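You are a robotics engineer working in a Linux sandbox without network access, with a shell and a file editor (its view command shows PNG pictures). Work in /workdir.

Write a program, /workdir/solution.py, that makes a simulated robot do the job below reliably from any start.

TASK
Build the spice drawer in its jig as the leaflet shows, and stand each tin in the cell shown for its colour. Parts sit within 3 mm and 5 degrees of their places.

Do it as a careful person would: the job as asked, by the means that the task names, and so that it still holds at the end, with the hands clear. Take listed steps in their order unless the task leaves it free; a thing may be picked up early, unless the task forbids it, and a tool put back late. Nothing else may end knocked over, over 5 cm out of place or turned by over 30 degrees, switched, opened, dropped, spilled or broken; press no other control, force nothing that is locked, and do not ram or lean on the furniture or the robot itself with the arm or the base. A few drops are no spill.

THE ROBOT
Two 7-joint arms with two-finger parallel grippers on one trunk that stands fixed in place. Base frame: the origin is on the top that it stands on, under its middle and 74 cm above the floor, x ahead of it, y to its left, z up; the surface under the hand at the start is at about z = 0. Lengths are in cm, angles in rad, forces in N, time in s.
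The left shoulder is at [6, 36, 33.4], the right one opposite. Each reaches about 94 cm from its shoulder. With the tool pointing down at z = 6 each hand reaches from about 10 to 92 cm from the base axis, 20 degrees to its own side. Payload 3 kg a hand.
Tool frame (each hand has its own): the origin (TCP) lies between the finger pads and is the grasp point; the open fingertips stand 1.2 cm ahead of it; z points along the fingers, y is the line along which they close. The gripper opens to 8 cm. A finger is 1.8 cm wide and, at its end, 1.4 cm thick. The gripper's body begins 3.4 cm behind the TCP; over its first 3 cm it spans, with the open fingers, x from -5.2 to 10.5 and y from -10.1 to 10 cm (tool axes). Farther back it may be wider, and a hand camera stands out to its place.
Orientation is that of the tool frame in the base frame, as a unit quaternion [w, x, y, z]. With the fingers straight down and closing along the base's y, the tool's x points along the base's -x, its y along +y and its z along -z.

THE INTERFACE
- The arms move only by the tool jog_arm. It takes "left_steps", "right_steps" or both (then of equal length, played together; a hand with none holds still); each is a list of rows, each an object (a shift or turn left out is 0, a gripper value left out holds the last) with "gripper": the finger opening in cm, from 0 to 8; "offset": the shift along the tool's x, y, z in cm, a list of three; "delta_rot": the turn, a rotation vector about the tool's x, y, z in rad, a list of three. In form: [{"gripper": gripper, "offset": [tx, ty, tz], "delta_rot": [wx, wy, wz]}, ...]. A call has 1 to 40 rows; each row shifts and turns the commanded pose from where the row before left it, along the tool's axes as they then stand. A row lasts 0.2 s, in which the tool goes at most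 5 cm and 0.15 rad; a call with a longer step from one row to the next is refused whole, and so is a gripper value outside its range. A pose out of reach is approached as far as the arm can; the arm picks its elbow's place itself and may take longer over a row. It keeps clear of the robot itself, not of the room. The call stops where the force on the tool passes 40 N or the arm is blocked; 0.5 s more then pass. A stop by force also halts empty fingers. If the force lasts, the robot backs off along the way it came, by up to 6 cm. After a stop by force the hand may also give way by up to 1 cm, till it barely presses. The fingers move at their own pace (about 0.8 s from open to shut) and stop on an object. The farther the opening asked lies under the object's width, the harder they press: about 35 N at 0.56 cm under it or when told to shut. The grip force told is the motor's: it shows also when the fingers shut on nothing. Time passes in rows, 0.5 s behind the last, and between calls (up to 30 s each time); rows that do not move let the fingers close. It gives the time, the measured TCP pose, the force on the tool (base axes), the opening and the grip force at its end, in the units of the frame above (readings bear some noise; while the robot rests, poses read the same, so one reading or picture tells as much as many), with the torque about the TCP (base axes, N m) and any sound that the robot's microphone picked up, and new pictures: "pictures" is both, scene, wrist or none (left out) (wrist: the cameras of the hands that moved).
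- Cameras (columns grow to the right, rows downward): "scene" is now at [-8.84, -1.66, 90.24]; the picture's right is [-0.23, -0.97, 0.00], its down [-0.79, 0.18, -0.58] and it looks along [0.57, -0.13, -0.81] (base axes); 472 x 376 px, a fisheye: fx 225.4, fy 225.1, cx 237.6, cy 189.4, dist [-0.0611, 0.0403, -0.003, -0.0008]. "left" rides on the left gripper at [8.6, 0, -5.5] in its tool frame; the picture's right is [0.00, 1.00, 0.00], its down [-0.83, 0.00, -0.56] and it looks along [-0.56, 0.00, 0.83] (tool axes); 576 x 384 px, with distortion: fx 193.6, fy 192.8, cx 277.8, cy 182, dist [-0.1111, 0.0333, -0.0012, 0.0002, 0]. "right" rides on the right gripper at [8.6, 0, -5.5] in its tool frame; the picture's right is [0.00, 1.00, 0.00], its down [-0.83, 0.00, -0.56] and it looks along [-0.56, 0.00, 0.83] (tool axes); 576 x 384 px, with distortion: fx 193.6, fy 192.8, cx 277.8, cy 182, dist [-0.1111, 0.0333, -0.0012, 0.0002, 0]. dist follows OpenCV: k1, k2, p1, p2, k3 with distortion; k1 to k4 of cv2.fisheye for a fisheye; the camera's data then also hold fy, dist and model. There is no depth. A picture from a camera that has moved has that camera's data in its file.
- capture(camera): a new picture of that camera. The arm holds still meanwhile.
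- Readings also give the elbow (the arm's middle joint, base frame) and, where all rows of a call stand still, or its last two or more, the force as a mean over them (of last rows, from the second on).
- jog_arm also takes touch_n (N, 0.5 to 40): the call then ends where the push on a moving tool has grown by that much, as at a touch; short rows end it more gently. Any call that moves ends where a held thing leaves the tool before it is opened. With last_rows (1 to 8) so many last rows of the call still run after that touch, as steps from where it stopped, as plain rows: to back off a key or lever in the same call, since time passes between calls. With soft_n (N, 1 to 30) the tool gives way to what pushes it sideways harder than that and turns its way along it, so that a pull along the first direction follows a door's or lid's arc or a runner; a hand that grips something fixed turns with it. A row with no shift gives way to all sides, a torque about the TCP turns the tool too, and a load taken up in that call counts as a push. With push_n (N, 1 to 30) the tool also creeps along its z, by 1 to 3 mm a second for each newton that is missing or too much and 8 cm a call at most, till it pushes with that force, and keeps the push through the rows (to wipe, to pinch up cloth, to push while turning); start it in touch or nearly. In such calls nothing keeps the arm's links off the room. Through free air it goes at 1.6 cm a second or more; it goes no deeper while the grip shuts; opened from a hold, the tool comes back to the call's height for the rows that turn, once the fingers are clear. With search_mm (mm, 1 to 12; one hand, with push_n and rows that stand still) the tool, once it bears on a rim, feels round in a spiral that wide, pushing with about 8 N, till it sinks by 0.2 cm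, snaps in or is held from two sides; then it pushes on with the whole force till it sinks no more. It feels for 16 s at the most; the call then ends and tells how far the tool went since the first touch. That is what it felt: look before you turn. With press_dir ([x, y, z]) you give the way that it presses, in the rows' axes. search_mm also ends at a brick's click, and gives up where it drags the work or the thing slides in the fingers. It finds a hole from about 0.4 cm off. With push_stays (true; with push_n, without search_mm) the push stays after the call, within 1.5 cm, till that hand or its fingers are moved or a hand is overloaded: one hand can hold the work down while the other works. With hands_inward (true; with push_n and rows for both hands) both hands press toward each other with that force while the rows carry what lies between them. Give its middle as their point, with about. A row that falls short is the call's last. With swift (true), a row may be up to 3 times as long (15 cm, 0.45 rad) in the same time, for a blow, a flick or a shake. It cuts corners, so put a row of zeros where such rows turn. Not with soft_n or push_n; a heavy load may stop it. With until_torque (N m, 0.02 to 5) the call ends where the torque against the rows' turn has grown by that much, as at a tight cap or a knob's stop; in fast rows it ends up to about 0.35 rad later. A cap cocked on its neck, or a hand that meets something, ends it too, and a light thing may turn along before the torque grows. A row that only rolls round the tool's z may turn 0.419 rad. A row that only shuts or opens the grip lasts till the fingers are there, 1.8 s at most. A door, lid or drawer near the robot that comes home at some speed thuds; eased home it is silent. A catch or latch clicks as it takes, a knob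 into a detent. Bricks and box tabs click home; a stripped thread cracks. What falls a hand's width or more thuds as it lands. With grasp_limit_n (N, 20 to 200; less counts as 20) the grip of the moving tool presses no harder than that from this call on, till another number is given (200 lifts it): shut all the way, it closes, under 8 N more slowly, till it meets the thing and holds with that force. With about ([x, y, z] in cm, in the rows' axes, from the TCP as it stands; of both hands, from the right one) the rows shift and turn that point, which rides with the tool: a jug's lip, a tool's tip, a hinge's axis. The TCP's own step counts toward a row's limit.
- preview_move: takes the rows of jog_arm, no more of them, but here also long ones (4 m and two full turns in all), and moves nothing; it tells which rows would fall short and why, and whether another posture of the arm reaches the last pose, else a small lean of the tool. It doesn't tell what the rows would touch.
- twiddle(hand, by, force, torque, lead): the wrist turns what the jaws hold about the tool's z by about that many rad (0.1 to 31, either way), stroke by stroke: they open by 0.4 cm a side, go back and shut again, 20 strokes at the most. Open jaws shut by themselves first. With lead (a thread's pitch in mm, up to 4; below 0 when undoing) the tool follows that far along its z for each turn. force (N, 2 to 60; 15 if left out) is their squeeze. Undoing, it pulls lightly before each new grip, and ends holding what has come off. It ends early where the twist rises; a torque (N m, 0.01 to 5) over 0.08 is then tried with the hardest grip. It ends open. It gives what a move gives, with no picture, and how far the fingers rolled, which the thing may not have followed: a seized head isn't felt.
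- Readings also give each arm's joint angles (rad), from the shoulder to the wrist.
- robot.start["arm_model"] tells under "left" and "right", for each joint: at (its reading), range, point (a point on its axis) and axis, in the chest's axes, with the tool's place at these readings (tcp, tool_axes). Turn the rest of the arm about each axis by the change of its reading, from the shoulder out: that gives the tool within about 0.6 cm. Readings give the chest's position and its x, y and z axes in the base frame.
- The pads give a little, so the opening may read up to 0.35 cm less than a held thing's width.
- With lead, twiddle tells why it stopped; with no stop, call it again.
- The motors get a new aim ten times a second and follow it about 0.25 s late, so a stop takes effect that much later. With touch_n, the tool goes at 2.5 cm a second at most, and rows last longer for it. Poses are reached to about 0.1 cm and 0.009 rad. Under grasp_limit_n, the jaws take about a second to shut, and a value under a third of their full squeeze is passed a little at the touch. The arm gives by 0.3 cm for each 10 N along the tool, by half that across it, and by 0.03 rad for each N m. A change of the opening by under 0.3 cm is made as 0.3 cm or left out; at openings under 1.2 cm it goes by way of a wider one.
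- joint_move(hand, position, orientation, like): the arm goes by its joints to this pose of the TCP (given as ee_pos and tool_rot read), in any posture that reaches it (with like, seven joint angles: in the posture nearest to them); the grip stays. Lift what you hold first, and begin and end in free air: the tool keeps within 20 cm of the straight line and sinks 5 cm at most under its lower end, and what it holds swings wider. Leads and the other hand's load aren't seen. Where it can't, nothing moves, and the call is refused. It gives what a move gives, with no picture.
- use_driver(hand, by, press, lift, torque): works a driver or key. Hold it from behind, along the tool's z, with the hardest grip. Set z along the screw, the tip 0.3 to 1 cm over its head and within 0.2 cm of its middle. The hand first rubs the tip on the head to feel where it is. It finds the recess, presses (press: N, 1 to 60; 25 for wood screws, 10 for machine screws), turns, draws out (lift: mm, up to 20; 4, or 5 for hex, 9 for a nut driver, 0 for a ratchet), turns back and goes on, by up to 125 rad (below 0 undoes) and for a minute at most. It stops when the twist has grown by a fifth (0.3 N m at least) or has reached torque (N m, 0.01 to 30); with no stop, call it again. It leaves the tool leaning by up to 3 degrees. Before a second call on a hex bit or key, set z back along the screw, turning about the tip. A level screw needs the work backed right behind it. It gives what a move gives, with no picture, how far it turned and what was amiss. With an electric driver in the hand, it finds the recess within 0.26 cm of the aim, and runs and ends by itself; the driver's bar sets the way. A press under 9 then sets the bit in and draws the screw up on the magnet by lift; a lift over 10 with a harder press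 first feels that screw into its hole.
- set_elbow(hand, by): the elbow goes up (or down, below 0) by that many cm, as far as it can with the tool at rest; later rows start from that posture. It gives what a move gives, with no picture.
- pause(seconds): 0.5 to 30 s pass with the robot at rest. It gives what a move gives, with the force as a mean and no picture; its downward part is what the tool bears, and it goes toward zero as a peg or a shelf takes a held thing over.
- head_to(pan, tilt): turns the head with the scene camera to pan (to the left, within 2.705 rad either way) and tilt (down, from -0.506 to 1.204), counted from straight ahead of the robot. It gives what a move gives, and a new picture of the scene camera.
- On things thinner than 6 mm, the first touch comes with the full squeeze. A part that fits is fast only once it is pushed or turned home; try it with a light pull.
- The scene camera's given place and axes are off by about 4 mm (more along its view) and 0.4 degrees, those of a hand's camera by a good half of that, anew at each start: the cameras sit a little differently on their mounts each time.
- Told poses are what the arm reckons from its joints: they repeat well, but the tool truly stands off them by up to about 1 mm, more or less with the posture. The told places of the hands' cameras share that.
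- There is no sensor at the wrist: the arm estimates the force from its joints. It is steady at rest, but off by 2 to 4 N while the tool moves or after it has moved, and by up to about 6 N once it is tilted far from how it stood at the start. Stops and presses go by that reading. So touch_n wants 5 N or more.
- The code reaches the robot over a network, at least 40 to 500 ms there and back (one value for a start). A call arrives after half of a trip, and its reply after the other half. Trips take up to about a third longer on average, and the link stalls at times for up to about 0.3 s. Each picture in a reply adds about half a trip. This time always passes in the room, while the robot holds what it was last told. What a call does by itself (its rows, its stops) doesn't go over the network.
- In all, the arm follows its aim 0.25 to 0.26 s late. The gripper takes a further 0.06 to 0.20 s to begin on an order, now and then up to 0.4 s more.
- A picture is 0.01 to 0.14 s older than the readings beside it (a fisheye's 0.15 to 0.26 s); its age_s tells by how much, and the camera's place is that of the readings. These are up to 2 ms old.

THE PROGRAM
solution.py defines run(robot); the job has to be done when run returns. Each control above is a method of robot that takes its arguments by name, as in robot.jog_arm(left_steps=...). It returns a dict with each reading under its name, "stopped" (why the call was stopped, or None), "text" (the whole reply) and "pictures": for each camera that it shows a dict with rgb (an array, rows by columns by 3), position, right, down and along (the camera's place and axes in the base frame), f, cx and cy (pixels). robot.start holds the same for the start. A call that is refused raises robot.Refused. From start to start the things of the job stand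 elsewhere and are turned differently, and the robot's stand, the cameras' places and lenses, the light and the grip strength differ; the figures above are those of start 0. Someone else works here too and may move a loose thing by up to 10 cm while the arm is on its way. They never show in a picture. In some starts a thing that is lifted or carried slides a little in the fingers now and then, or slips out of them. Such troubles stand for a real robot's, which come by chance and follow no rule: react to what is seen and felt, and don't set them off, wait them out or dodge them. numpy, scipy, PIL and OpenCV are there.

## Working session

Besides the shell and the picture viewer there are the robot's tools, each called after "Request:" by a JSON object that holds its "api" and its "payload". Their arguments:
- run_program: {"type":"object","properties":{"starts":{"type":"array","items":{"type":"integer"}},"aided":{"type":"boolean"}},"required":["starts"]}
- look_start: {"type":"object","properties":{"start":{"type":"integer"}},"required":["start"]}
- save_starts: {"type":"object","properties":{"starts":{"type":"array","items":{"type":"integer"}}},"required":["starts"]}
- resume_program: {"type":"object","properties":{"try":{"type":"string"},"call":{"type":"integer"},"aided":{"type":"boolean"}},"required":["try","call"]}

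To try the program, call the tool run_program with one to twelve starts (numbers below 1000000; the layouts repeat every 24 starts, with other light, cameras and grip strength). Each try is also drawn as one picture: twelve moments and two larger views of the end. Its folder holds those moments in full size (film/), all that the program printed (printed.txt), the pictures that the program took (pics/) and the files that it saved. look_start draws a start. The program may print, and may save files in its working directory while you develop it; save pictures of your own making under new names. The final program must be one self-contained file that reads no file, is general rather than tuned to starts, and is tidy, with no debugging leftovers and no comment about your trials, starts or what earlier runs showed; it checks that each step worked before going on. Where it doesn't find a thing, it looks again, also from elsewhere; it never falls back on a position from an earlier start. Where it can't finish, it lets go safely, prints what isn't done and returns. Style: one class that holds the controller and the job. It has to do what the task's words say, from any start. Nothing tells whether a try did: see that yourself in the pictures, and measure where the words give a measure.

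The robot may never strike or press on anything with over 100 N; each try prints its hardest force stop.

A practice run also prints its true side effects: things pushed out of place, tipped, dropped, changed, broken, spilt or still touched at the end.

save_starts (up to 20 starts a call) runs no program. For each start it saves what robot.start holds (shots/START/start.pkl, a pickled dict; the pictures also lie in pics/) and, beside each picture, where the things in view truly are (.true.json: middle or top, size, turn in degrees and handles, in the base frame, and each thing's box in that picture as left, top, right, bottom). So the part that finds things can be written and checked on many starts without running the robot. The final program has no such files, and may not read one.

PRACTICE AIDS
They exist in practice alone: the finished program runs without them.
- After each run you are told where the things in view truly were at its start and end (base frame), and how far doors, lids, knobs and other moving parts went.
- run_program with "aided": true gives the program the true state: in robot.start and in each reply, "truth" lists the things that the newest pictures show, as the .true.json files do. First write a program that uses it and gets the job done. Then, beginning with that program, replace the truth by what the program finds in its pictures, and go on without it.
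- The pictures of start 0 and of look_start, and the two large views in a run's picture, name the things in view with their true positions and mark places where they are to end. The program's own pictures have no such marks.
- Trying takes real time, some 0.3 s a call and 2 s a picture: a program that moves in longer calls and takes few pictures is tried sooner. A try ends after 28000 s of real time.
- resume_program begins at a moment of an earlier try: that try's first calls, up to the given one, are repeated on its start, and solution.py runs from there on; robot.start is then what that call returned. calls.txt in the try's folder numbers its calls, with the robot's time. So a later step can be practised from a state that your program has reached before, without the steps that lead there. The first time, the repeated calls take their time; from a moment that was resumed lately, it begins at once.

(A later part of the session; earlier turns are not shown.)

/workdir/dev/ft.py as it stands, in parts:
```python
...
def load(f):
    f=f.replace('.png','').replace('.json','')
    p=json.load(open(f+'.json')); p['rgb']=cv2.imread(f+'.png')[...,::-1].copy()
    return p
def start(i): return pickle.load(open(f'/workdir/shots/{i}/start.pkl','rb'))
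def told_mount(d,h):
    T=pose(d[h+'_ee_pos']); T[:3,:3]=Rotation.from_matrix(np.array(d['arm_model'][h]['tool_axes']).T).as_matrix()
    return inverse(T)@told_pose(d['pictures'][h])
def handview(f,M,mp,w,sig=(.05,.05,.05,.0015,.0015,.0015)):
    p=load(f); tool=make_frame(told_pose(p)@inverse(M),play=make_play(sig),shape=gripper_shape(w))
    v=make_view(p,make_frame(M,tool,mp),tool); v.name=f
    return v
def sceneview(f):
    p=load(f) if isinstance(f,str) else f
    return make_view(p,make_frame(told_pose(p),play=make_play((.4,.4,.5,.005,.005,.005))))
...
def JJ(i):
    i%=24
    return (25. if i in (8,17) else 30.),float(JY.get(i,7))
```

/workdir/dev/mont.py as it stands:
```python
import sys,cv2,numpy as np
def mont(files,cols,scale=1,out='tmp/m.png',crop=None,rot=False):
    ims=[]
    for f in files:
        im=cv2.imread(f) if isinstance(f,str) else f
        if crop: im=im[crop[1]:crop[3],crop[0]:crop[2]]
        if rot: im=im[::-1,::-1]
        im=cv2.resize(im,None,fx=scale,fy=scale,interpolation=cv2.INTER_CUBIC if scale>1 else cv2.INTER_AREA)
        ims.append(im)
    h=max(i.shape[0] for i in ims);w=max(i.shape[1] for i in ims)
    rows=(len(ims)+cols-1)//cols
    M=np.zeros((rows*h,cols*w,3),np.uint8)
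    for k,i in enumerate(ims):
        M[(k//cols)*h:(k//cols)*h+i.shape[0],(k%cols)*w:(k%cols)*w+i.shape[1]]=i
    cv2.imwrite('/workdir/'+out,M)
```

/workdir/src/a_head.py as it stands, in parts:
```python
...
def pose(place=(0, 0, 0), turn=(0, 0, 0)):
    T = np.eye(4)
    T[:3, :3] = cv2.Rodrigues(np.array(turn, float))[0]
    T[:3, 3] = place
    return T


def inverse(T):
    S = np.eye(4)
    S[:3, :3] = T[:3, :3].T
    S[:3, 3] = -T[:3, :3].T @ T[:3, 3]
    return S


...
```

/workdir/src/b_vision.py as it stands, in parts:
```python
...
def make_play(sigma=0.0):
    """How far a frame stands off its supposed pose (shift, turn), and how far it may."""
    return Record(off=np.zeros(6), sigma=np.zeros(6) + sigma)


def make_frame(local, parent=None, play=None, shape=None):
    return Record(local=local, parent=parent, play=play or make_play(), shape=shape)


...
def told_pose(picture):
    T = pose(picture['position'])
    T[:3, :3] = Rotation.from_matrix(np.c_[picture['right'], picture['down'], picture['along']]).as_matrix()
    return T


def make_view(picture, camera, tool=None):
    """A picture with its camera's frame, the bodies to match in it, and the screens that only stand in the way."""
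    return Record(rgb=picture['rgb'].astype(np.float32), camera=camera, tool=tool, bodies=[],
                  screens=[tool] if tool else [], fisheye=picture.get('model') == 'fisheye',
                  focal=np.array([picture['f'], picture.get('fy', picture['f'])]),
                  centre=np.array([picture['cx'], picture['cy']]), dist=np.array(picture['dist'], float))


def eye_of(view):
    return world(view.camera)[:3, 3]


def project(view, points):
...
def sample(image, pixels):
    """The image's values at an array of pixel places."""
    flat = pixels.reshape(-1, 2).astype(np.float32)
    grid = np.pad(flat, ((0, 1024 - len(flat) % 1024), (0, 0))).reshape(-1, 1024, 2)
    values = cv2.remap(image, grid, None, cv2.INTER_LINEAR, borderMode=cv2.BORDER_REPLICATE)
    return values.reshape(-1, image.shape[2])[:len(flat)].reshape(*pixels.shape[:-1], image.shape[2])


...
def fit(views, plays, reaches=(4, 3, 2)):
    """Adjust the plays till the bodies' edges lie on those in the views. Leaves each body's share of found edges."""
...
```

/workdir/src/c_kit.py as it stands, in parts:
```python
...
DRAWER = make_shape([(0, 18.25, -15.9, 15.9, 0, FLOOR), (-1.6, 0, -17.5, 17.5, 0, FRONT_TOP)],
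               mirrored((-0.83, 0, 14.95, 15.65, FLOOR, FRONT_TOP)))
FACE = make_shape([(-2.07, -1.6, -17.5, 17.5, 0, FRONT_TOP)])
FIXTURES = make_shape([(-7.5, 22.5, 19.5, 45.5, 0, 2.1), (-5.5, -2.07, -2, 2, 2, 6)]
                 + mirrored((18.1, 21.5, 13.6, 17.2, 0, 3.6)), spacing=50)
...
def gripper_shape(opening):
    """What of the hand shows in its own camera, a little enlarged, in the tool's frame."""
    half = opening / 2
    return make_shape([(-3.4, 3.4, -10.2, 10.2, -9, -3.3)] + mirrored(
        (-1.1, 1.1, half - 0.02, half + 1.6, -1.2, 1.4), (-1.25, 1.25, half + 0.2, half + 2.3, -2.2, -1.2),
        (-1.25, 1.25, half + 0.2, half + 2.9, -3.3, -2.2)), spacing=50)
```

Request:
{"api": "run_program", "payload": {"starts": [0,1,5,7,8,9,14,15,17,18,20]}}

```text
start 0: the program ran to its end; ended at 46 s after 22 calls; force stops 0; side effects: none; picture: runs/012_start0/film.png
truly, at the start (base frame, cm): drawer side middle [37.1, 38.5, 3.2], turned 0.0 degrees; drawer side middle [37.1, 42.2, 3.2], turned 0.0 degrees; drawer back middle [37.5, 45.9, 3.2], turned 0.0 degrees; long divider middle [37.5, 49.6, 2.4], turned 0.0 degrees; long divider middle [37.5, 53.3, 2.4], turned 0.0 degrees; short divider middle [29.0, 57.0, 2.4], turned 0.0 degrees; short divider middle [29.0, 60.7, 2.4], turned 0.0 degrees; short divider middle [45.9, 57.0, 2.4], turned 0.0 degrees; short divider middle [45.9, 60.7, 2.4], turned 0.0 degrees; paprika tin middle [32.3, -7.1, 3.5], turned -70.0 degrees; sage tin middle [9.0, -9.4, 3.5], turned 18.0 degrees; turmeric tin middle [13.5, 5.2, 3.5], turned 129.0 degrees; pepper tin middle [22.1, -30.0, 3.5], turned -4.0 degrees; mace tin middle [36.5, -25.0, 3.5], turned 90.0 degrees; juniper tin middle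 [37.3, -18.2, 3.5], turned 11.0 degrees; salt tin middle [16.0, 21.6, 3.5], turned 71.0 degrees
truly, at the end (base frame, cm): drawer side middle [37.1, 38.5, 3.2], turned 0.0 degrees; drawer side middle [37.1, 42.2, 3.2], turned 0.0 degrees; drawer back middle [37.5, 45.9, 3.2], turned 0.0 degrees; long divider middle [37.5, 49.6, 2.4], turned 0.0 degrees; long divider middle [37.5, 53.3, 2.4], turned 0.0 degrees; short divider middle [29.0, 57.0, 2.4], turned 0.0 degrees; short divider middle [29.0, 60.7, 2.4], turned 0.0 degrees; short divider middle [45.9, 57.0, 2.4], turned 0.0 degrees; short divider middle [45.9, 60.7, 2.4], turned 0.0 degrees; paprika tin middle [32.3, -7.1, 3.5], turned -70.0 degrees; sage tin middle [9.0, -9.4, 3.5], turned 18.0 degrees; turmeric tin middle [13.5, 5.2, 3.5], turned 129.0 degrees; pepper tin middle [22.1, -30.0, 3.5], turned -4.0 degrees; mace tin middle [36.5, -25.0, 3.5], turned 90.0 degrees; juniper tin middle [37.3, -18.2, 3.5], turned 11.0 degrees; salt tin middle [16.0, 21.6, 3.5], turned 71.0 degrees
J 30.34882093131549 17.16760975997425

start 1: the program ran to its end; ended at 54 s after 22 calls; force stops 0; side effects: none; picture: runs/012_start1/film.png
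truly, at the start (base frame, cm): drawer side middle [37.1, 28.5, 3.2], turned 0.0 degrees; drawer side middle [37.1, 32.2, 3.2], turned 0.0 degrees; drawer back middle [37.5, 35.9, 3.2], turned 0.0 degrees; long divider middle [37.5, 39.6, 2.4], turned 0.0 degrees; long divider middle [37.5, 43.3, 2.4], turned 0.0 degrees; short divider middle [29.0, 47.0, 2.4], turned 0.0 degrees; short divider middle [29.0, 50.7, 2.4], turned 0.0 degrees; short divider middle [45.9, 47.0, 2.4], turned 0.0 degrees; short divider middle [45.9, 50.7, 2.4], turned 0.0 degrees; paprika tin middle [20.1, -41.9, 3.5], turned 85.0 degrees; sage tin middle [15.9, -25.6, 3.5], turned -27.0 degrees; turmeric tin middle [24.8, -21.4, 3.5], turned -140.0 degrees; pepper tin middle [8.2, -10.8, 3.5], turned -40.0 degrees; mace tin middle [47.9, -21.3, 3.5], turned -63.0 degrees; juniper tin middle [33.1, -36.3, 3.5], turned -25.0 degrees; salt tin middle [40.1, -19.5, 3.5], turned -18.0 degrees
truly, at the end (base frame, cm): drawer side middle [37.1, 28.5, 3.2], turned 0.0 degrees; drawer side middle [37.1, 32.2, 3.2], turned 0.0 degrees; drawer back middle [37.5, 35.9, 3.2], turned 0.0 degrees; long divider middle [37.5, 39.6, 2.4], turned 0.0 degrees; long divider middle [37.5, 43.3, 2.4], turned 0.0 degrees; short divider middle [29.0, 47.0, 2.4], turned 0.0 degrees; short divider middle [29.0, 50.7, 2.4], turned 0.0 degrees; short divider middle [45.9, 47.0, 2.4], turned 0.0 degrees; short divider middle [45.9, 50.7, 2.4], turned 0.0 degrees; paprika tin middle [20.1, -41.9, 3.5], turned 85.0 degrees; sage tin middle [15.9, -25.6, 3.5], turned -27.0 degrees; turmeric tin middle [24.8, -21.4, 3.5], turned -140.0 degrees; pepper tin middle [8.2, -10.8, 3.5], turned -40.0 degrees; mace tin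 middle [47.9, -21.3, 3.5], turned -63.0 degrees; juniper tin middle [33.1, -36.3, 3.5], turned -25.0 degrees; salt tin middle [40.1, -19.5, 3.5], turned -18.0 degrees
J 30.726213605222444 15.746581286090958

start 5: the program ran to its end; ended at 53 s after 22 calls; force stops 0; side effects: none; picture: runs/012_start5/film.png
truly, at the start (base frame, cm): drawer side middle [37.1, 23.5, 3.2], turned 0.0 degrees; drawer side middle [37.1, 27.2, 3.2], turned 0.0 degrees; drawer back middle [37.5, 30.9, 3.2], turned 0.0 degrees; long divider middle [37.5, 34.6, 2.4], turned 0.0 degrees; long divider middle [37.5, 38.3, 2.4], turned 0.0 degrees; short divider middle [29.0, 42.0, 2.4], turned 0.0 degrees; short divider middle [29.0, 45.7, 2.4], turned 0.0 degrees; short divider middle [45.9, 42.0, 2.4], turned 0.0 degrees; short divider middle [45.9, 45.7, 2.4], turned 0.0 degrees; paprika tin middle [24.6, -23.5, 3.5], turned 174.0 degrees; sage tin middle [50.2, -25.2, 3.5], turned -146.0 degrees; turmeric tin middle [18.3, -37.5, 3.5], turned -5.0 degrees; pepper tin middle [7.1, -12.6, 3.5], turned -89.0 degrees; mace tin middle [25.2, -36.3, 3.5], turned -158.0 degrees; juniper tin middle [40.1, -43.1, 3.5], turned 139.0 degrees; salt tin middle [38.9, -19.9, 3.5], turned -80.0 degrees
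truly, at the end (base frame, cm): drawer side middle [37.1, 23.5, 3.2], turned 0.0 degrees; drawer side middle [37.1, 27.2, 3.2], turned 0.0 degrees; drawer back middle [37.5, 30.9, 3.2], turned 0.0 degrees; long divider middle [37.5, 34.6, 2.4], turned 0.0 degrees; long divider middle [37.5, 38.3, 2.4], turned 0.0 degrees; short divider middle [29.0, 42.0, 2.4], turned 0.0 degrees; short divider middle [29.0, 45.7, 2.4], turned 0.0 degrees; short divider middle [45.9, 42.0, 2.4], turned 0.0 degrees; short divider middle [45.9, 45.7, 2.4], turned 0.0 degrees; paprika tin middle [24.6, -23.5, 3.5], turned 174.0 degrees; sage tin middle [50.2, -25.2, 3.5], turned -146.0 degrees; turmeric tin middle [18.3, -37.5, 3.5], turned -5.0 degrees; pepper tin middle [7.1, -12.6, 3.5], turned -89.0 degrees; mace tin middle [25.2, -36.3, 3.5], turned -158.0 degrees; juniper tin middle [40.1, -43.1, 3.5], turned 139.0 degrees; salt tin middle [38.9, -19.9, 3.5], turned -80.0 degrees
J 30.733746345145 2.442524103391032

start 7: the program ran to its end; ended at 50 s after 22 calls; force stops 0; side effects: none; picture: runs/012_start7/film.png
truly, at the start (base frame, cm): drawer side middle [37.1, 48.5, 3.2], turned 0.0 degrees; drawer side middle [37.1, 52.2, 3.2], turned 0.0 degrees; drawer back middle [37.5, 55.9, 3.2], turned 0.0 degrees; long divider middle [37.5, 59.6, 2.4], turned 0.0 degrees; long divider middle [37.5, 63.3, 2.4], turned 0.0 degrees; short divider middle [29.0, 67.0, 2.4], turned 0.0 degrees; short divider middle [29.0, 70.7, 2.4], turned 0.0 degrees; short divider middle [45.9, 67.0, 2.4], turned 0.0 degrees; short divider middle [45.9, 70.7, 2.4], turned 0.0 degrees; paprika tin middle [5.3, 13.3, 3.5], turned 154.0 degrees; sage tin middle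 [15.9, 20.1, 3.5], turned -121.0 degrees; turmeric tin middle [40.0, 3.4, 3.5], turned -106.0 degrees; pepper tin middle [30.7, -3.5, 3.5], turned -117.0 degrees; mace tin middle [39.3, -9.5, 3.5], turned -112.0 degrees; juniper tin middle [46.9, -22.4, 3.5], turned -55.0 degrees; salt tin middle [25.1, -21.3, 3.5], turned 122.0 degrees
truly, at the end (base frame, cm): drawer side middle [37.1, 48.5, 3.2], turned 0.0 degrees; drawer side middle [37.1, 52.2, 3.2], turned 0.0 degrees; drawer back middle [37.5, 55.9, 3.2], turned 0.0 degrees; long divider middle [37.5, 59.6, 2.4], turned 0.0 degrees; long divider middle [37.5, 63.3, 2.4], turned 0.0 degrees; short divider middle [29.0, 67.0, 2.4], turned 0.0 degrees; short divider middle [29.0, 70.7, 2.4], turned 0.0 degrees; short divider middle [45.9, 67.0, 2.4], turned 0.0 degrees; short divider middle [45.9, 70.7, 2.4], turned 0.0 degrees; paprika tin middle [5.3, 13.3, 3.5], turned 154.0 degrees; sage tin middle [15.9, 20.1, 3.5], turned -121.0 degrees; turmeric tin middle [40.0, 3.4, 3.5], turned -106.0 degrees; pepper tin middle [30.7, -3.5, 3.5], turned -117.0 degrees; mace tin middle [39.3, -9.5, 3.5], turned -112.0 degrees; juniper tin middle [46.9, -22.4, 3.5], turned -55.0 degrees; salt tin middle [25.1, -21.3, 3.5], turned 122.0 degrees
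J 30.2163878256793 27.65519029309519

start 8: the program ran to its end; ended at 43 s after 22 calls; force stops 0; side effects: none; picture: runs/012_start8/film.png
truly, at the start (base frame, cm): drawer side middle [32.1, 28.5, 3.2], turned 0.0 degrees; drawer side middle [32.1, 32.2, 3.2], turned 0.0 degrees; drawer back middle [32.5, 35.9, 3.2], turned 0.0 degrees; long divider middle [32.5, 39.6, 2.4], turned 0.0 degrees; long divider middle [32.5, 43.3, 2.4], turned 0.0 degrees; short divider middle [24.0, 47.0, 2.4], turned 0.0 degrees; short divider middle [24.0, 50.7, 2.4], turned 0.0 degrees; short divider middle [40.9, 47.0, 2.4], turned 0.0 degrees; short divider middle [40.9, 50.7, 2.4], turned 0.0 degrees; paprika tin middle [29.7, -40.1, 3.5], turned -147.0 degrees; sage tin middle [32.3, -26.2, 3.5], turned -134.0 degrees; turmeric tin middle [23.9, -17.5, 3.5], turned -119.0 degrees; pepper tin middle [43.1, -41.6, 3.5], turned -125.0 degrees; mace tin middle [4.9, -22.8, 3.5], turned 28.0 degrees; juniper tin middle [52.3, -26.1, 3.5], turned 46.0 degrees; salt tin middle [14.3, 0.4, 3.5], turned -86.0 degrees
truly, at the end (base frame, cm): drawer side middle [32.1, 28.5, 3.2], turned 0.0 degrees; drawer side middle [32.1, 32.2, 3.2], turned 0.0 degrees; drawer back middle [32.5, 35.9, 3.2], turned 0.0 degrees; long divider middle [32.5, 39.6, 2.4], turned 0.0 degrees; long divider middle [32.5, 43.3, 2.4], turned 0.0 degrees; short divider middle [24.0, 47.0, 2.4], turned 0.0 degrees; short divider middle [24.0, 50.7, 2.4], turned 0.0 degrees; short divider middle [40.9, 47.0, 2.4], turned 0.0 degrees; short divider middle [40.9, 50.7, 2.4], turned 0.0 degrees; paprika tin middle [29.7, -40.1, 3.5], turned -147.0 degrees; sage tin middle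 [32.3, -26.2, 3.5], turned -134.0 degrees; turmeric tin middle [23.9, -17.5, 3.5], turned -119.0 degrees; pepper tin middle [43.1, -41.6, 3.5], turned -125.0 degrees; mace tin middle [4.9, -22.8, 3.5], turned 28.0 degrees; juniper tin middle [52.3, -26.1, 3.5], turned 46.0 degrees; salt tin middle [14.3, 0.4, 3.5], turned -86.0 degrees
J 24.22074616757985 6.693991987445138

start 9: the program ran to its end; ended at 45 s after 22 calls; force stops 0; side effects: none; picture: runs/012_start9/film.png
truly, at the start (base frame, cm): drawer side middle [37.1, 23.5, 3.2], turned 0.0 degrees; drawer side middle [37.1, 27.2, 3.2], turned 0.0 degrees; drawer back middle [37.5, 30.9, 3.2], turned 0.0 degrees; long divider middle [37.5, 34.6, 2.4], turned 0.0 degrees; long divider middle [37.5, 38.3, 2.4], turned 0.0 degrees; short divider middle [29.0, 42.0, 2.4], turned 0.0 degrees; short divider middle [29.0, 45.7, 2.4], turned 0.0 degrees; short divider middle [45.9, 42.0, 2.4], turned 0.0 degrees; short divider middle [45.9, 45.7, 2.4], turned 0.0 degrees; paprika tin middle [21.8, -43.1, 3.5], turned 75.0 degrees; sage tin middle [38.8, -44.0, 3.5], turned 175.0 degrees; turmeric tin middle [11.9, -2.2, 3.5], turned -164.0 degrees; pepper tin middle [36.3, -22.7, 3.5], turned 73.0 degrees; mace tin middle [51.9, -41.9, 3.5], turned 167.0 degrees; juniper tin middle [56.6, -24.2, 3.5], turned 125.0 degrees; salt tin middle [16.4, -25.1, 3.5], turned 135.0 degrees
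truly, at the end (base frame, cm): drawer side middle [37.1, 23.5, 3.2], turned 0.0 degrees; drawer side middle [37.1, 27.2, 3.2], turned 0.0 degrees; drawer back middle [37.5, 30.9, 3.2], turned 0.0 degrees; long divider middle [37.5, 34.6, 2.4], turned 0.0 degrees; long divider middle [37.5, 38.3, 2.4], turned 0.0 degrees; short divider middle [29.0, 42.0, 2.4], turned 0.0 degrees; short divider middle [29.0, 45.7, 2.4], turned 0.0 degrees; short divider middle [45.9, 42.0, 2.4], turned 0.0 degrees; short divider middle [45.9, 45.7, 2.4], turned 0.0 degrees; paprika tin middle [21.8, -43.1, 3.5], turned 75.0 degrees; sage tin middle [38.8, -44.0, 3.5], turned 175.0 degrees; turmeric tin middle [11.9, -2.2, 3.5], turned -164.0 degrees; pepper tin middle [36.3, -22.7, 3.5], turned 73.0 degrees; mace tin middle [51.9, -41.9, 3.5], turned 167.0 degrees; juniper tin middle [56.6, -24.2, 3.5], turned 125.0 degrees; salt tin middle [16.4, -25.1, 3.5], turned 135.0 degrees
J 29.966688281180787 2.5676519373102655

start 14: the program ran to its end; ended at 44 s after 22 calls; force stops 0; side effects: none; picture: runs/012_start14/film.png
truly, at the start (base frame, cm): drawer side middle [37.1, 18.5, 3.2], turned 0.0 degrees; drawer side middle [37.1, 22.2, 3.2], turned 0.0 degrees; drawer back middle [37.5, 25.9, 3.2], turned 0.0 degrees; long divider middle [37.5, 29.6, 2.4], turned 0.0 degrees; long divider middle [37.5, 33.3, 2.4], turned 0.0 degrees; short divider middle [29.0, 37.0, 2.4], turned 0.0 degrees; short divider middle [29.0, 40.7, 2.4], turned 0.0 degrees; short divider middle [45.9, 37.0, 2.4], turned 0.0 degrees; short divider middle [45.9, 40.7, 2.4], turned 0.0 degrees; paprika tin middle [44.3, -50.6, 3.5], turned 136.0 degrees; sage tin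 middle [57.0, -29.0, 3.5], turned -116.0 degrees; turmeric tin middle [20.6, -41.0, 3.5], turned -89.0 degrees; pepper tin middle [35.2, -49.4, 3.5], turned -137.0 degrees; mace tin middle [35.4, -26.6, 3.5], turned -92.0 degrees; juniper tin middle [43.2, -29.1, 3.5], turned -40.0 degrees; salt tin middle [39.0, -38.7, 3.5], turned -51.0 degrees
truly, at the end (base frame, cm): drawer side middle [37.1, 18.5, 3.2], turned 0.0 degrees; drawer side middle [37.1, 22.2, 3.2], turned 0.0 degrees; drawer back middle [37.5, 25.9, 3.2], turned 0.0 degrees; long divider middle [37.5, 29.6, 2.4], turned 0.0 degrees; long divider middle [37.5, 33.3, 2.4], turned 0.0 degrees; short divider middle [29.0, 37.0, 2.4], turned 0.0 degrees; short divider middle [29.0, 40.7, 2.4], turned 0.0 degrees; short divider middle [45.9, 37.0, 2.4], turned 0.0 degrees; short divider middle [45.9, 40.7, 2.4], turned 0.0 degrees; paprika tin middle [44.3, -50.6, 3.5], turned 136.0 degrees; sage tin middle [57.0, -29.0, 3.5], turned -116.0 degrees; turmeric tin middle [20.6, -41.0, 3.5], turned -89.0 degrees; pepper tin middle [35.2, -49.4, 3.5], turned -137.0 degrees; mace tin middle [35.4, -26.6, 3.5], turned -92.0 degrees; juniper tin middle [43.2, -29.1, 3.5], turned -40.0 degrees; salt tin middle [39.0, -38.7, 3.5], turned -51.0 degrees
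J 30.296535535959684 -2.4288065923415747

start 15: the program ran to its end; ended at 44 s after 22 calls; force stops 0; side effects: none; picture: runs/012_start15/film.png
truly, at the start (base frame, cm): drawer side middle [37.1, 18.5, 3.2], turned 0.0 degrees; drawer side middle [37.1, 22.2, 3.2], turned 0.0 degrees; drawer back middle [37.5, 25.9, 3.2], turned 0.0 degrees; long divider middle [37.5, 29.6, 2.4], turned 0.0 degrees; long divider middle [37.5, 33.3, 2.4], turned 0.0 degrees; short divider middle [29.0, 37.0, 2.4], turned 0.0 degrees; short divider middle [29.0, 40.7, 2.4], turned 0.0 degrees; short divider middle [45.9, 37.0, 2.4], turned 0.0 degrees; short divider middle [45.9, 40.7, 2.4], turned 0.0 degrees; paprika tin middle [70.4, -31.9, 3.5], turned -84.0 degrees; sage tin middle [20.2, -41.3, 3.5], turned -125.0 degrees; turmeric tin middle [21.4, -26.7, 3.5], turned -114.0 degrees; pepper tin middle [31.6, -40.3, 3.5], turned -141.0 degrees; mace tin middle [29.6, -53.2, 3.5], turned 39.0 degrees; juniper tin middle [33.1, -31.5, 3.5], turned -68.0 degrees; salt tin middle [19.1, -2.2, 3.5], turned -162.0 degrees
truly, at the end (base frame, cm): drawer side middle [37.1, 18.5, 3.2], turned 0.0 degrees; drawer side middle [37.1, 22.2, 3.2], turned 0.0 degrees; drawer back middle [37.5, 25.9, 3.2], turned 0.0 degrees; long divider middle [37.5, 29.6, 2.4], turned 0.0 degrees; long divider middle [37.5, 33.3, 2.4], turned 0.0 degrees; short divider middle [29.0, 37.0, 2.4], turned 0.0 degrees; short divider middle [29.0, 40.7, 2.4], turned 0.0 degrees; short divider middle [45.9, 37.0, 2.4], turned 0.0 degrees; short divider middle [45.9, 40.7, 2.4], turned 0.0 degrees; paprika tin middle [70.4, -31.9, 3.5], turned -84.0 degrees; sage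 tin middle [20.2, -41.3, 3.5], turned -125.0 degrees; turmeric tin middle [21.4, -26.7, 3.5], turned -114.0 degrees; pepper tin middle [31.6, -40.3, 3.5], turned -141.0 degrees; mace tin middle [29.6, -53.2, 3.5], turned 39.0 degrees; juniper tin middle [33.1, -31.5, 3.5], turned -68.0 degrees; salt tin middle [19.1, -2.2, 3.5], turned -162.0 degrees
J 29.758951985672773 -3.1697324354080885

start 17: the program ran to its end; ended at 42 s after 22 calls; force stops 0; side effects: none; picture: runs/012_start17/film.png
truly, at the start (base frame, cm): drawer side middle [32.1, 18.5, 3.2], turned 0.0 degrees; drawer side middle [32.1, 22.2, 3.2], turned 0.0 degrees; drawer back middle [32.5, 25.9, 3.2], turned 0.0 degrees; long divider middle [32.5, 29.6, 2.4], turned 0.0 degrees; long divider middle [32.5, 33.3, 2.4], turned 0.0 degrees; short divider middle [24.0, 37.0, 2.4], turned 0.0 degrees; short divider middle [24.0, 40.7, 2.4], turned 0.0 degrees; short divider middle [40.9, 37.0, 2.4], turned 0.0 degrees; short divider middle [40.9, 40.7, 2.4], turned 0.0 degrees; paprika tin middle [0.3, -11.2, 3.5], turned -141.0 degrees; turmeric tin middle [11.3, -20.9, 3.5], turned -67.0 degrees; pepper tin middle [22.7, -28.5, 3.5], turned 65.0 degrees; mace tin middle [36.5, -28.7, 3.5], turned 117.0 degrees; juniper tin middle [52.1, -39.7, 3.5], turned -81.0 degrees; salt tin middle [40.3, -40.9, 3.5], turned 142.0 degrees; cloves tin middle [12.6, 9.2, 3.5], turned 151.0 degrees
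truly, at the end (base frame, cm): drawer side middle [32.1, 18.5, 3.2], turned 0.0 degrees; drawer side middle [32.1, 22.2, 3.2], turned 0.0 degrees; drawer back middle [32.5, 25.9, 3.2], turned 0.0 degrees; long divider middle [32.5, 29.6, 2.4], turned 0.0 degrees; long divider middle [32.5, 33.3, 2.4], turned 0.0 degrees; short divider middle [24.0, 37.0, 2.4], turned 0.0 degrees; short divider middle [24.0, 40.7, 2.4], turned 0.0 degrees; short divider middle [40.9, 37.0, 2.4], turned 0.0 degrees; short divider middle [40.9, 40.7, 2.4], turned 0.0 degrees; paprika tin middle [0.3, -11.2, 3.5], turned -141.0 degrees; sage tin middle [22.8, -46.7, 3.5], turned 21.0 degrees; turmeric tin middle [11.3, -20.9, 3.5], turned -67.0 degrees; pepper tin middle [22.7, -28.5, 3.5], turned 65.0 degrees; mace tin middle [36.5, -28.7, 3.5], turned 117.0 degrees; juniper tin middle [52.1, -39.7, 3.5], turned -81.0 degrees; salt tin middle [40.3, -40.9, 3.5], turned 142.0 degrees
J 25.23739615930544 -3.3940204300497605

start 18: the program ran to its end; ended at 44 s after 22 calls; force stops 0; side effects: none; picture: runs/012_start18/film.png
truly, at the start (base frame, cm): drawer side middle [37.1, 28.5, 3.2], turned 0.0 degrees; drawer side middle [37.1, 32.2, 3.2], turned 0.0 degrees; drawer back middle [37.5, 35.9, 3.2], turned 0.0 degrees; long divider middle [37.5, 39.6, 2.4], turned 0.0 degrees; long divider middle [37.5, 43.3, 2.4], turned 0.0 degrees; short divider middle [29.0, 47.0, 2.4], turned 0.0 degrees; short divider middle [29.0, 50.7, 2.4], turned 0.0 degrees; short divider middle [45.9, 47.0, 2.4], turned 0.0 degrees; short divider middle [45.9, 50.7, 2.4], turned 0.0 degrees; paprika tin middle [49.1, -28.1, 3.5], turned -127.0 degrees; sage tin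 middle [52.3, -40.3, 3.5], turned 95.0 degrees; turmeric tin middle [32.8, -39.8, 3.5], turned 105.0 degrees; pepper tin middle [26.3, -15.6, 3.5], turned -135.0 degrees; mace tin middle [14.2, -1.1, 3.5], turned 166.0 degrees; juniper tin middle [40.2, -39.2, 3.5], turned 115.0 degrees; salt tin middle [42.4, -15.5, 3.5], turned 52.0 degrees
truly, at the end (base frame, cm): drawer side middle [37.1, 28.5, 3.2], turned 0.0 degrees; drawer side middle [37.1, 32.2, 3.2], turned 0.0 degrees; drawer back middle [37.5, 35.9, 3.2], turned 0.0 degrees; long divider middle [37.5, 39.6, 2.4], turned 0.0 degrees; long divider middle [37.5, 43.3, 2.4], turned 0.0 degrees; short divider middle [29.0, 47.0, 2.4], turned 0.0 degrees; short divider middle [29.0, 50.7, 2.4], turned 0.0 degrees; short divider middle [45.9, 47.0, 2.4], turned 0.0 degrees; short divider middle [45.9, 50.7, 2.4], turned 0.0 degrees; paprika tin middle [49.1, -28.1, 3.5], turned -127.0 degrees; sage tin middle [52.3, -40.3, 3.5], turned 95.0 degrees; turmeric tin middle [32.8, -39.8, 3.5], turned 105.0 degrees; pepper tin middle [26.3, -15.6, 3.5], turned -135.0 degrees; mace tin middle [14.2, -1.1, 3.5], turned 166.0 degrees; juniper tin middle [40.2, -39.2, 3.5], turned 115.0 degrees; salt tin middle [42.4, -15.5, 3.5], turned 52.0 degrees
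J 29.987975752705882 7.358352610718086

start 20: the program ran to its end; ended at 47 s after 22 calls; force stops 0; side effects: none; picture: runs/012_start20/film.png
truly, at the start (base frame, cm): drawer side middle [37.1, 28.5, 3.2], turned 0.0 degrees; drawer side middle [37.1, 32.2, 3.2], turned 0.0 degrees; drawer back middle [37.5, 35.9, 3.2], turned 0.0 degrees; long divider middle [37.5, 39.6, 2.4], turned 0.0 degrees; long divider middle [37.5, 43.3, 2.4], turned 0.0 degrees; short divider middle [29.0, 47.0, 2.4], turned 0.0 degrees; short divider middle [29.0, 50.7, 2.4], turned 0.0 degrees; short divider middle [45.9, 47.0, 2.4], turned 0.0 degrees; short divider middle [45.9, 50.7, 2.4], turned 0.0 degrees; paprika tin middle [9.6, -17.4, 3.5], turned 109.0 degrees; sage tin middle [37.0, -27.9, 3.5], turned -96.0 degrees; turmeric tin middle [27.3, -18.9, 3.5], turned -109.0 degrees; pepper tin middle [35.0, -16.2, 3.5], turned 92.0 degrees; mace tin middle [50.9, -25.0, 3.5], turned 64.0 degrees; juniper tin middle [42.7, -17.3, 3.5], turned 132.0 degrees; salt tin middle [17.6, -23.9, 3.5], turned -104.0 degrees
truly, at the end (base frame, cm): drawer side middle [37.1, 28.5, 3.2], turned 0.0 degrees; drawer side middle [37.1, 32.2, 3.2], turned 0.0 degrees; drawer back middle [37.5, 35.9, 3.2], turned 0.0 degrees; long divider middle [37.5, 39.6, 2.4], turned 0.0 degrees; long divider middle [37.5, 43.3, 2.4], turned 0.0 degrees; short divider middle [29.0, 47.0, 2.4], turned 0.0 degrees; short divider middle [29.0, 50.7, 2.4], turned 0.0 degrees; short divider middle [45.9, 47.0, 2.4], turned 0.0 degrees; short divider middle [45.9, 50.7, 2.4], turned 0.0 degrees; paprika tin middle [9.6, -17.4, 3.5], turned 109.0 degrees; sage tin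 middle [37.0, -27.9, 3.5], turned -96.0 degrees; turmeric tin middle [27.3, -18.9, 3.5], turned -109.0 degrees; pepper tin middle [35.0, -16.2, 3.5], turned 92.0 degrees; mace tin middle [50.9, -25.0, 3.5], turned 64.0 degrees; juniper tin middle [42.7, -17.3, 3.5], turned 132.0 degrees; salt tin middle [17.6, -23.9, 3.5], turned -104.0 degrees
J 30.158911888980416 7.0621310292103034
```

```bash
ls /workdir/runs/
```

```text
003_start0
004_start6
005_start0
006_start6
007_start6
008_start6
009_start6
010_start6
011_start4
012_start0
012_start1
012_start14
012_start15
012_start17
012_start18
012_start20
012_start5
012_start7
012_start8
012_start9
```

```bash
cd /workdir && cat >> dev/ft.py <<'E'
RECS={int(f.split('start')[1].split('/')[0]):f for f in sorted(glob.glob('/workdir/runs/01[12]_start*/rec.pkl'))}
def rec(i):
    r=pickle.load(open(RECS[i],'rb')); mp={h:make_play((.17,.17,.17,.003,.003,.003)) for h in ('left','right')}; V=[]
    for tag,h,p,w,ql,qr in r['pics']:
        if h=='scene': v=sceneview(p)
        else:
            M=told_mount(r['start'],h); tool=make_frame(told_pose(p)@inverse(M),play=make_play((.05,.05,.05,.0015,.0015,.0015)),shape=gripper_shape(max(w,.1)))
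            v=make_view(p,make_frame(M,tool,mp[h]),tool)
        v.tag=tag; v.hand=h; v.q={'left':ql,'right':qr}; V.append(v)
    return r,V,mp
def bgr(v): 
    im=v.rgb.astype(np.uint8)[...,::-1]
    return im if v.fisheye else im[::-1,::-1]
E
cd dev && python -c "
from ft import *
ims=[]
for i in (8,20):
    r,V,mp=rec(i); ims+=[bgr(v) for v in V[:6]]
mont(ims,3,1,'tmp/a.png')
"
```

```text
(no output)
```

View /workdir/tmp/a.png

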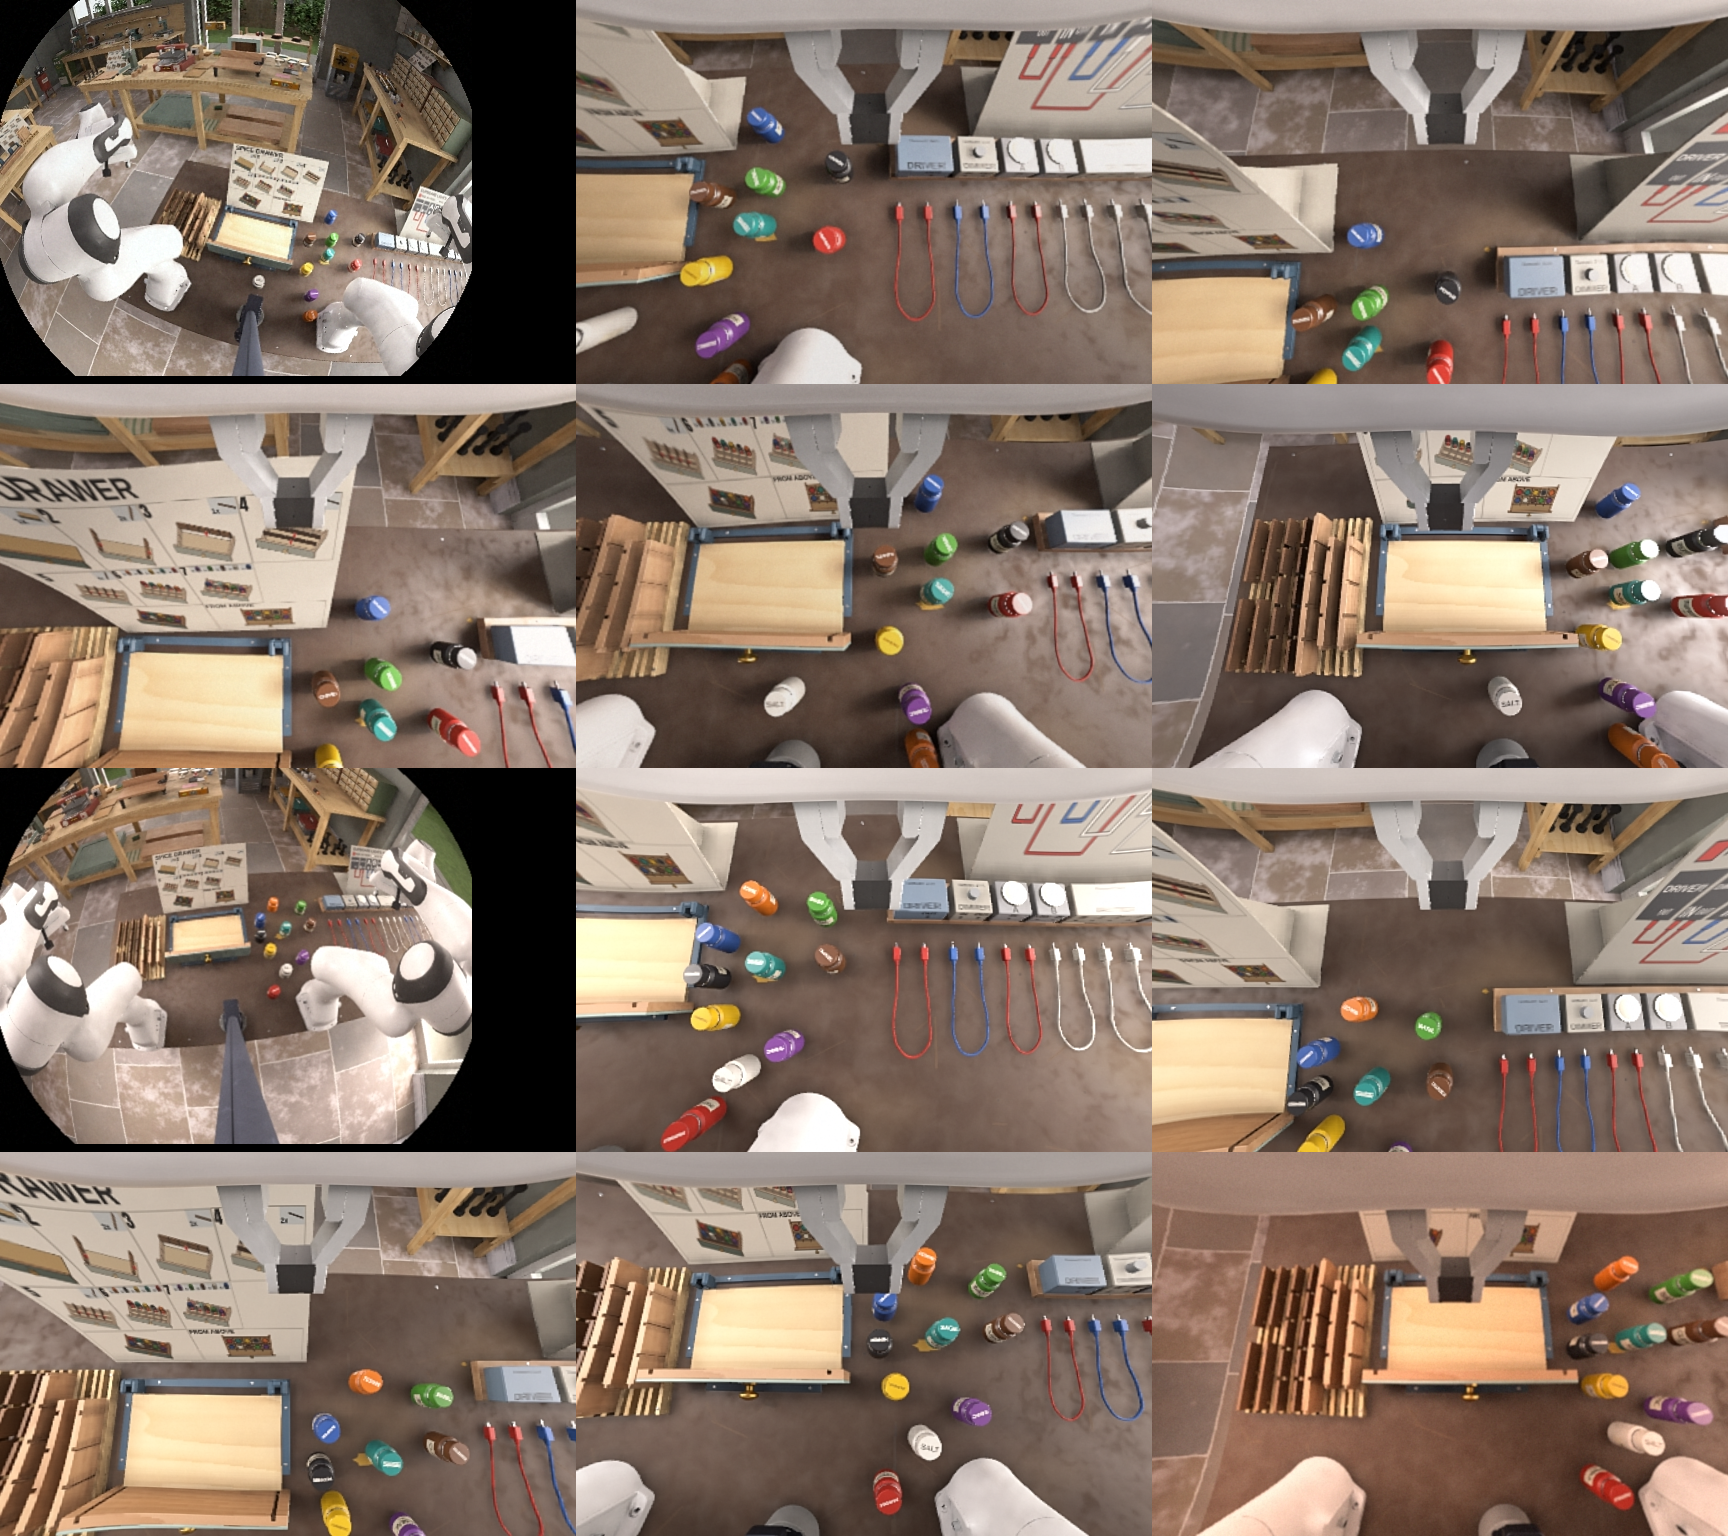

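```bash
cd /workdir/dev && cat >> ft.py <<'E'
def calib(i):
    r,V,mp=rec(i); jig=make_frame(pose((*JJ(i),0)),play=make_play((1,1,0,0,0,.01)),shape=DRAWER); face=make_frame(np.eye(4),jig,shape=FACE); fx=make_frame(np.eye(4),jig,shape=FIXTURES)
    for v in V: v.bodies=[jig,face]; v.screens+=[fx]
    W=[v for v in V if not v.fisheye]
    fit(W,[jig.play,*mp.values()]+[v.tool.play for v in W],(6,4,3,2))
    fit(V[:1],[V[0].camera.play],(4,3,2))
    return r,V,mp,jig
def plane(v,o,u,w,nu,nv):
    g=np.asarray(o,float)+np.arange(nu)[None,:,None]*np.asarray(u,float)+np.arange(nv)[:,None,None]*np.asarray(w,float)
    return sample(v.rgb,project(v,g)).astype(np.uint8)[...,::-1].copy()
E
cat > f4.py <<'E'
from ft import *
d=start(6); M=told_mount(d,'left'); mp=make_play(); mp.off[:]=[.15,.04,.04,-.003,-.001,-.001]
ims=[]
for f,c in [('runs/004_start6/pics/014_left',(9.8,-10.8)),('runs/009_start6/pics/068_left',(9.8,-10.8)),('runs/009_start6/pics/059_left',(41.3,-32.2)),('runs/004_start6/pics/010_left',(29.1,-25.1)),('runs/004_start6/pics/013_left',(29.1,-25.1)),('runs/004_start6/pics/003_left',(41.3,-32.2))]:
    v=handview('/workdir/'+f,M,mp,8); c=np.r_[c,0]; e=eye_of(v)-c; e[2]=0; e/=np.linalg.norm(e); u=np.cross([0,0,1],e)
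    im=plane(v,c-4*u+[0,0,9],u/50,[0,0,-1/50],400,550)
    for z in range(0,9): 
        cv2.putText(im,str(z),(2,(9-z)*50+4),0,.4,(0,0,255))
        for x in (-2.3,-1.9,0,1.9,2.3): cv2.circle(im,(int((4+x)*50),(9-z)*50),1,(0,255,0),-1)
    ims.append(im)
mont(ims,3,1,'tmp/a.png')
for i in RECS:
    r,V,mp,jig=calib(i); print(i,jig.play.off[[0,1,5]],mp['left'].off*[1,1,1,57,57,57],mp['right'].off*[1,1,1,57,57,57],V[0].camera.play.off[:3])
E
python f4.py
```

```text
4 [-0.069 -0.045  0.002] [-0.27   0.157 -0.218  0.034  0.069  0.264] [ 0.077  0.002  0.388  0.085 -0.001 -0.098] [-0.08  -0.056 -0.205]
0 [-0.107 -0.04   0.001] [ 0.296 -0.139  0.117 -0.156 -0.039 -0.192] [ 0.239 -0.007  0.186  0.031  0.165  0.071] [-0.038  0.17   0.544]
1 [ 0.04  -0.123  0.002] [-0.077 -0.025 -0.076  0.266  0.034 -0.139] [ 0.069  0.105  0.057  0.018 -0.052  0.275] [0.32  0.268 0.193]
14 [-0.143 -0.037 -0.001] [ 0.103  0.064  0.183  0.104  0.197 -0.243] [ 0.176  0.023 -0.159  0.175  0.053 -0.031] [0.202 0.162 0.094]
15 [-0.101  0.027 -0.004] [-0.071 -0.    -0.129  0.33   0.062  0.212] [ 0.022  0.062 -0.029  0.047  0.01  -0.012] [-0.069 -0.082  0.105]
17 [ 0.057 -0.244  0.001] [ 0.083  0.088 -0.189  0.125 -0.103  0.219] [ 0.057  0.349  0.039 -0.117  0.072  0.166] [-0.004  0.036 -0.397]
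18 [0.13  0.135 0.002] [-0.137 -0.088 -0.019  0.062  0.254 -0.052] [ 0.254  0.12  -0.235  0.114 -0.014 -0.104] [ 0.106 -0.109 -0.007]
20 [ 0.07  -0.173 -0.   ] [ 0.003  0.147  0.03   0.053  0.438 -0.021] [-0.002  0.054  0.503 -0.019 -0.318  0.229] [ 0.059 -0.063  0.196]
5 [-0.111  0.102  0.001] [-0.113 -0.101  0.189 -0.077  0.119  0.113] [-0.012 -0.08   0.042  0.07   0.104  0.051] [ 0.078  0.226 -0.053]
7 [ 0.017 -0.098 -0.001] [ 0.033  0.154 -0.294  0.226  0.159  0.084] [ 0.209  0.144  0.17  -0.085  0.053 -0.056] [ 0.239 -0.02   0.196]
8 [-0.138 -0.091  0.001] [-0.196  0.005  0.191  0.011  0.05  -0.388] [ 0.14   0.187  0.58  -0.118 -0.097  0.103] [-0.009 -0.276  0.345]
9 [-0.134  0.071  0.   ] [-0.094 -0.016  0.043  0.265  0.023 -0.054] [ 0.015 -0.178  0.005  0.211  0.009 -0.045] [ 0.092 -0.034 -0.045]
```

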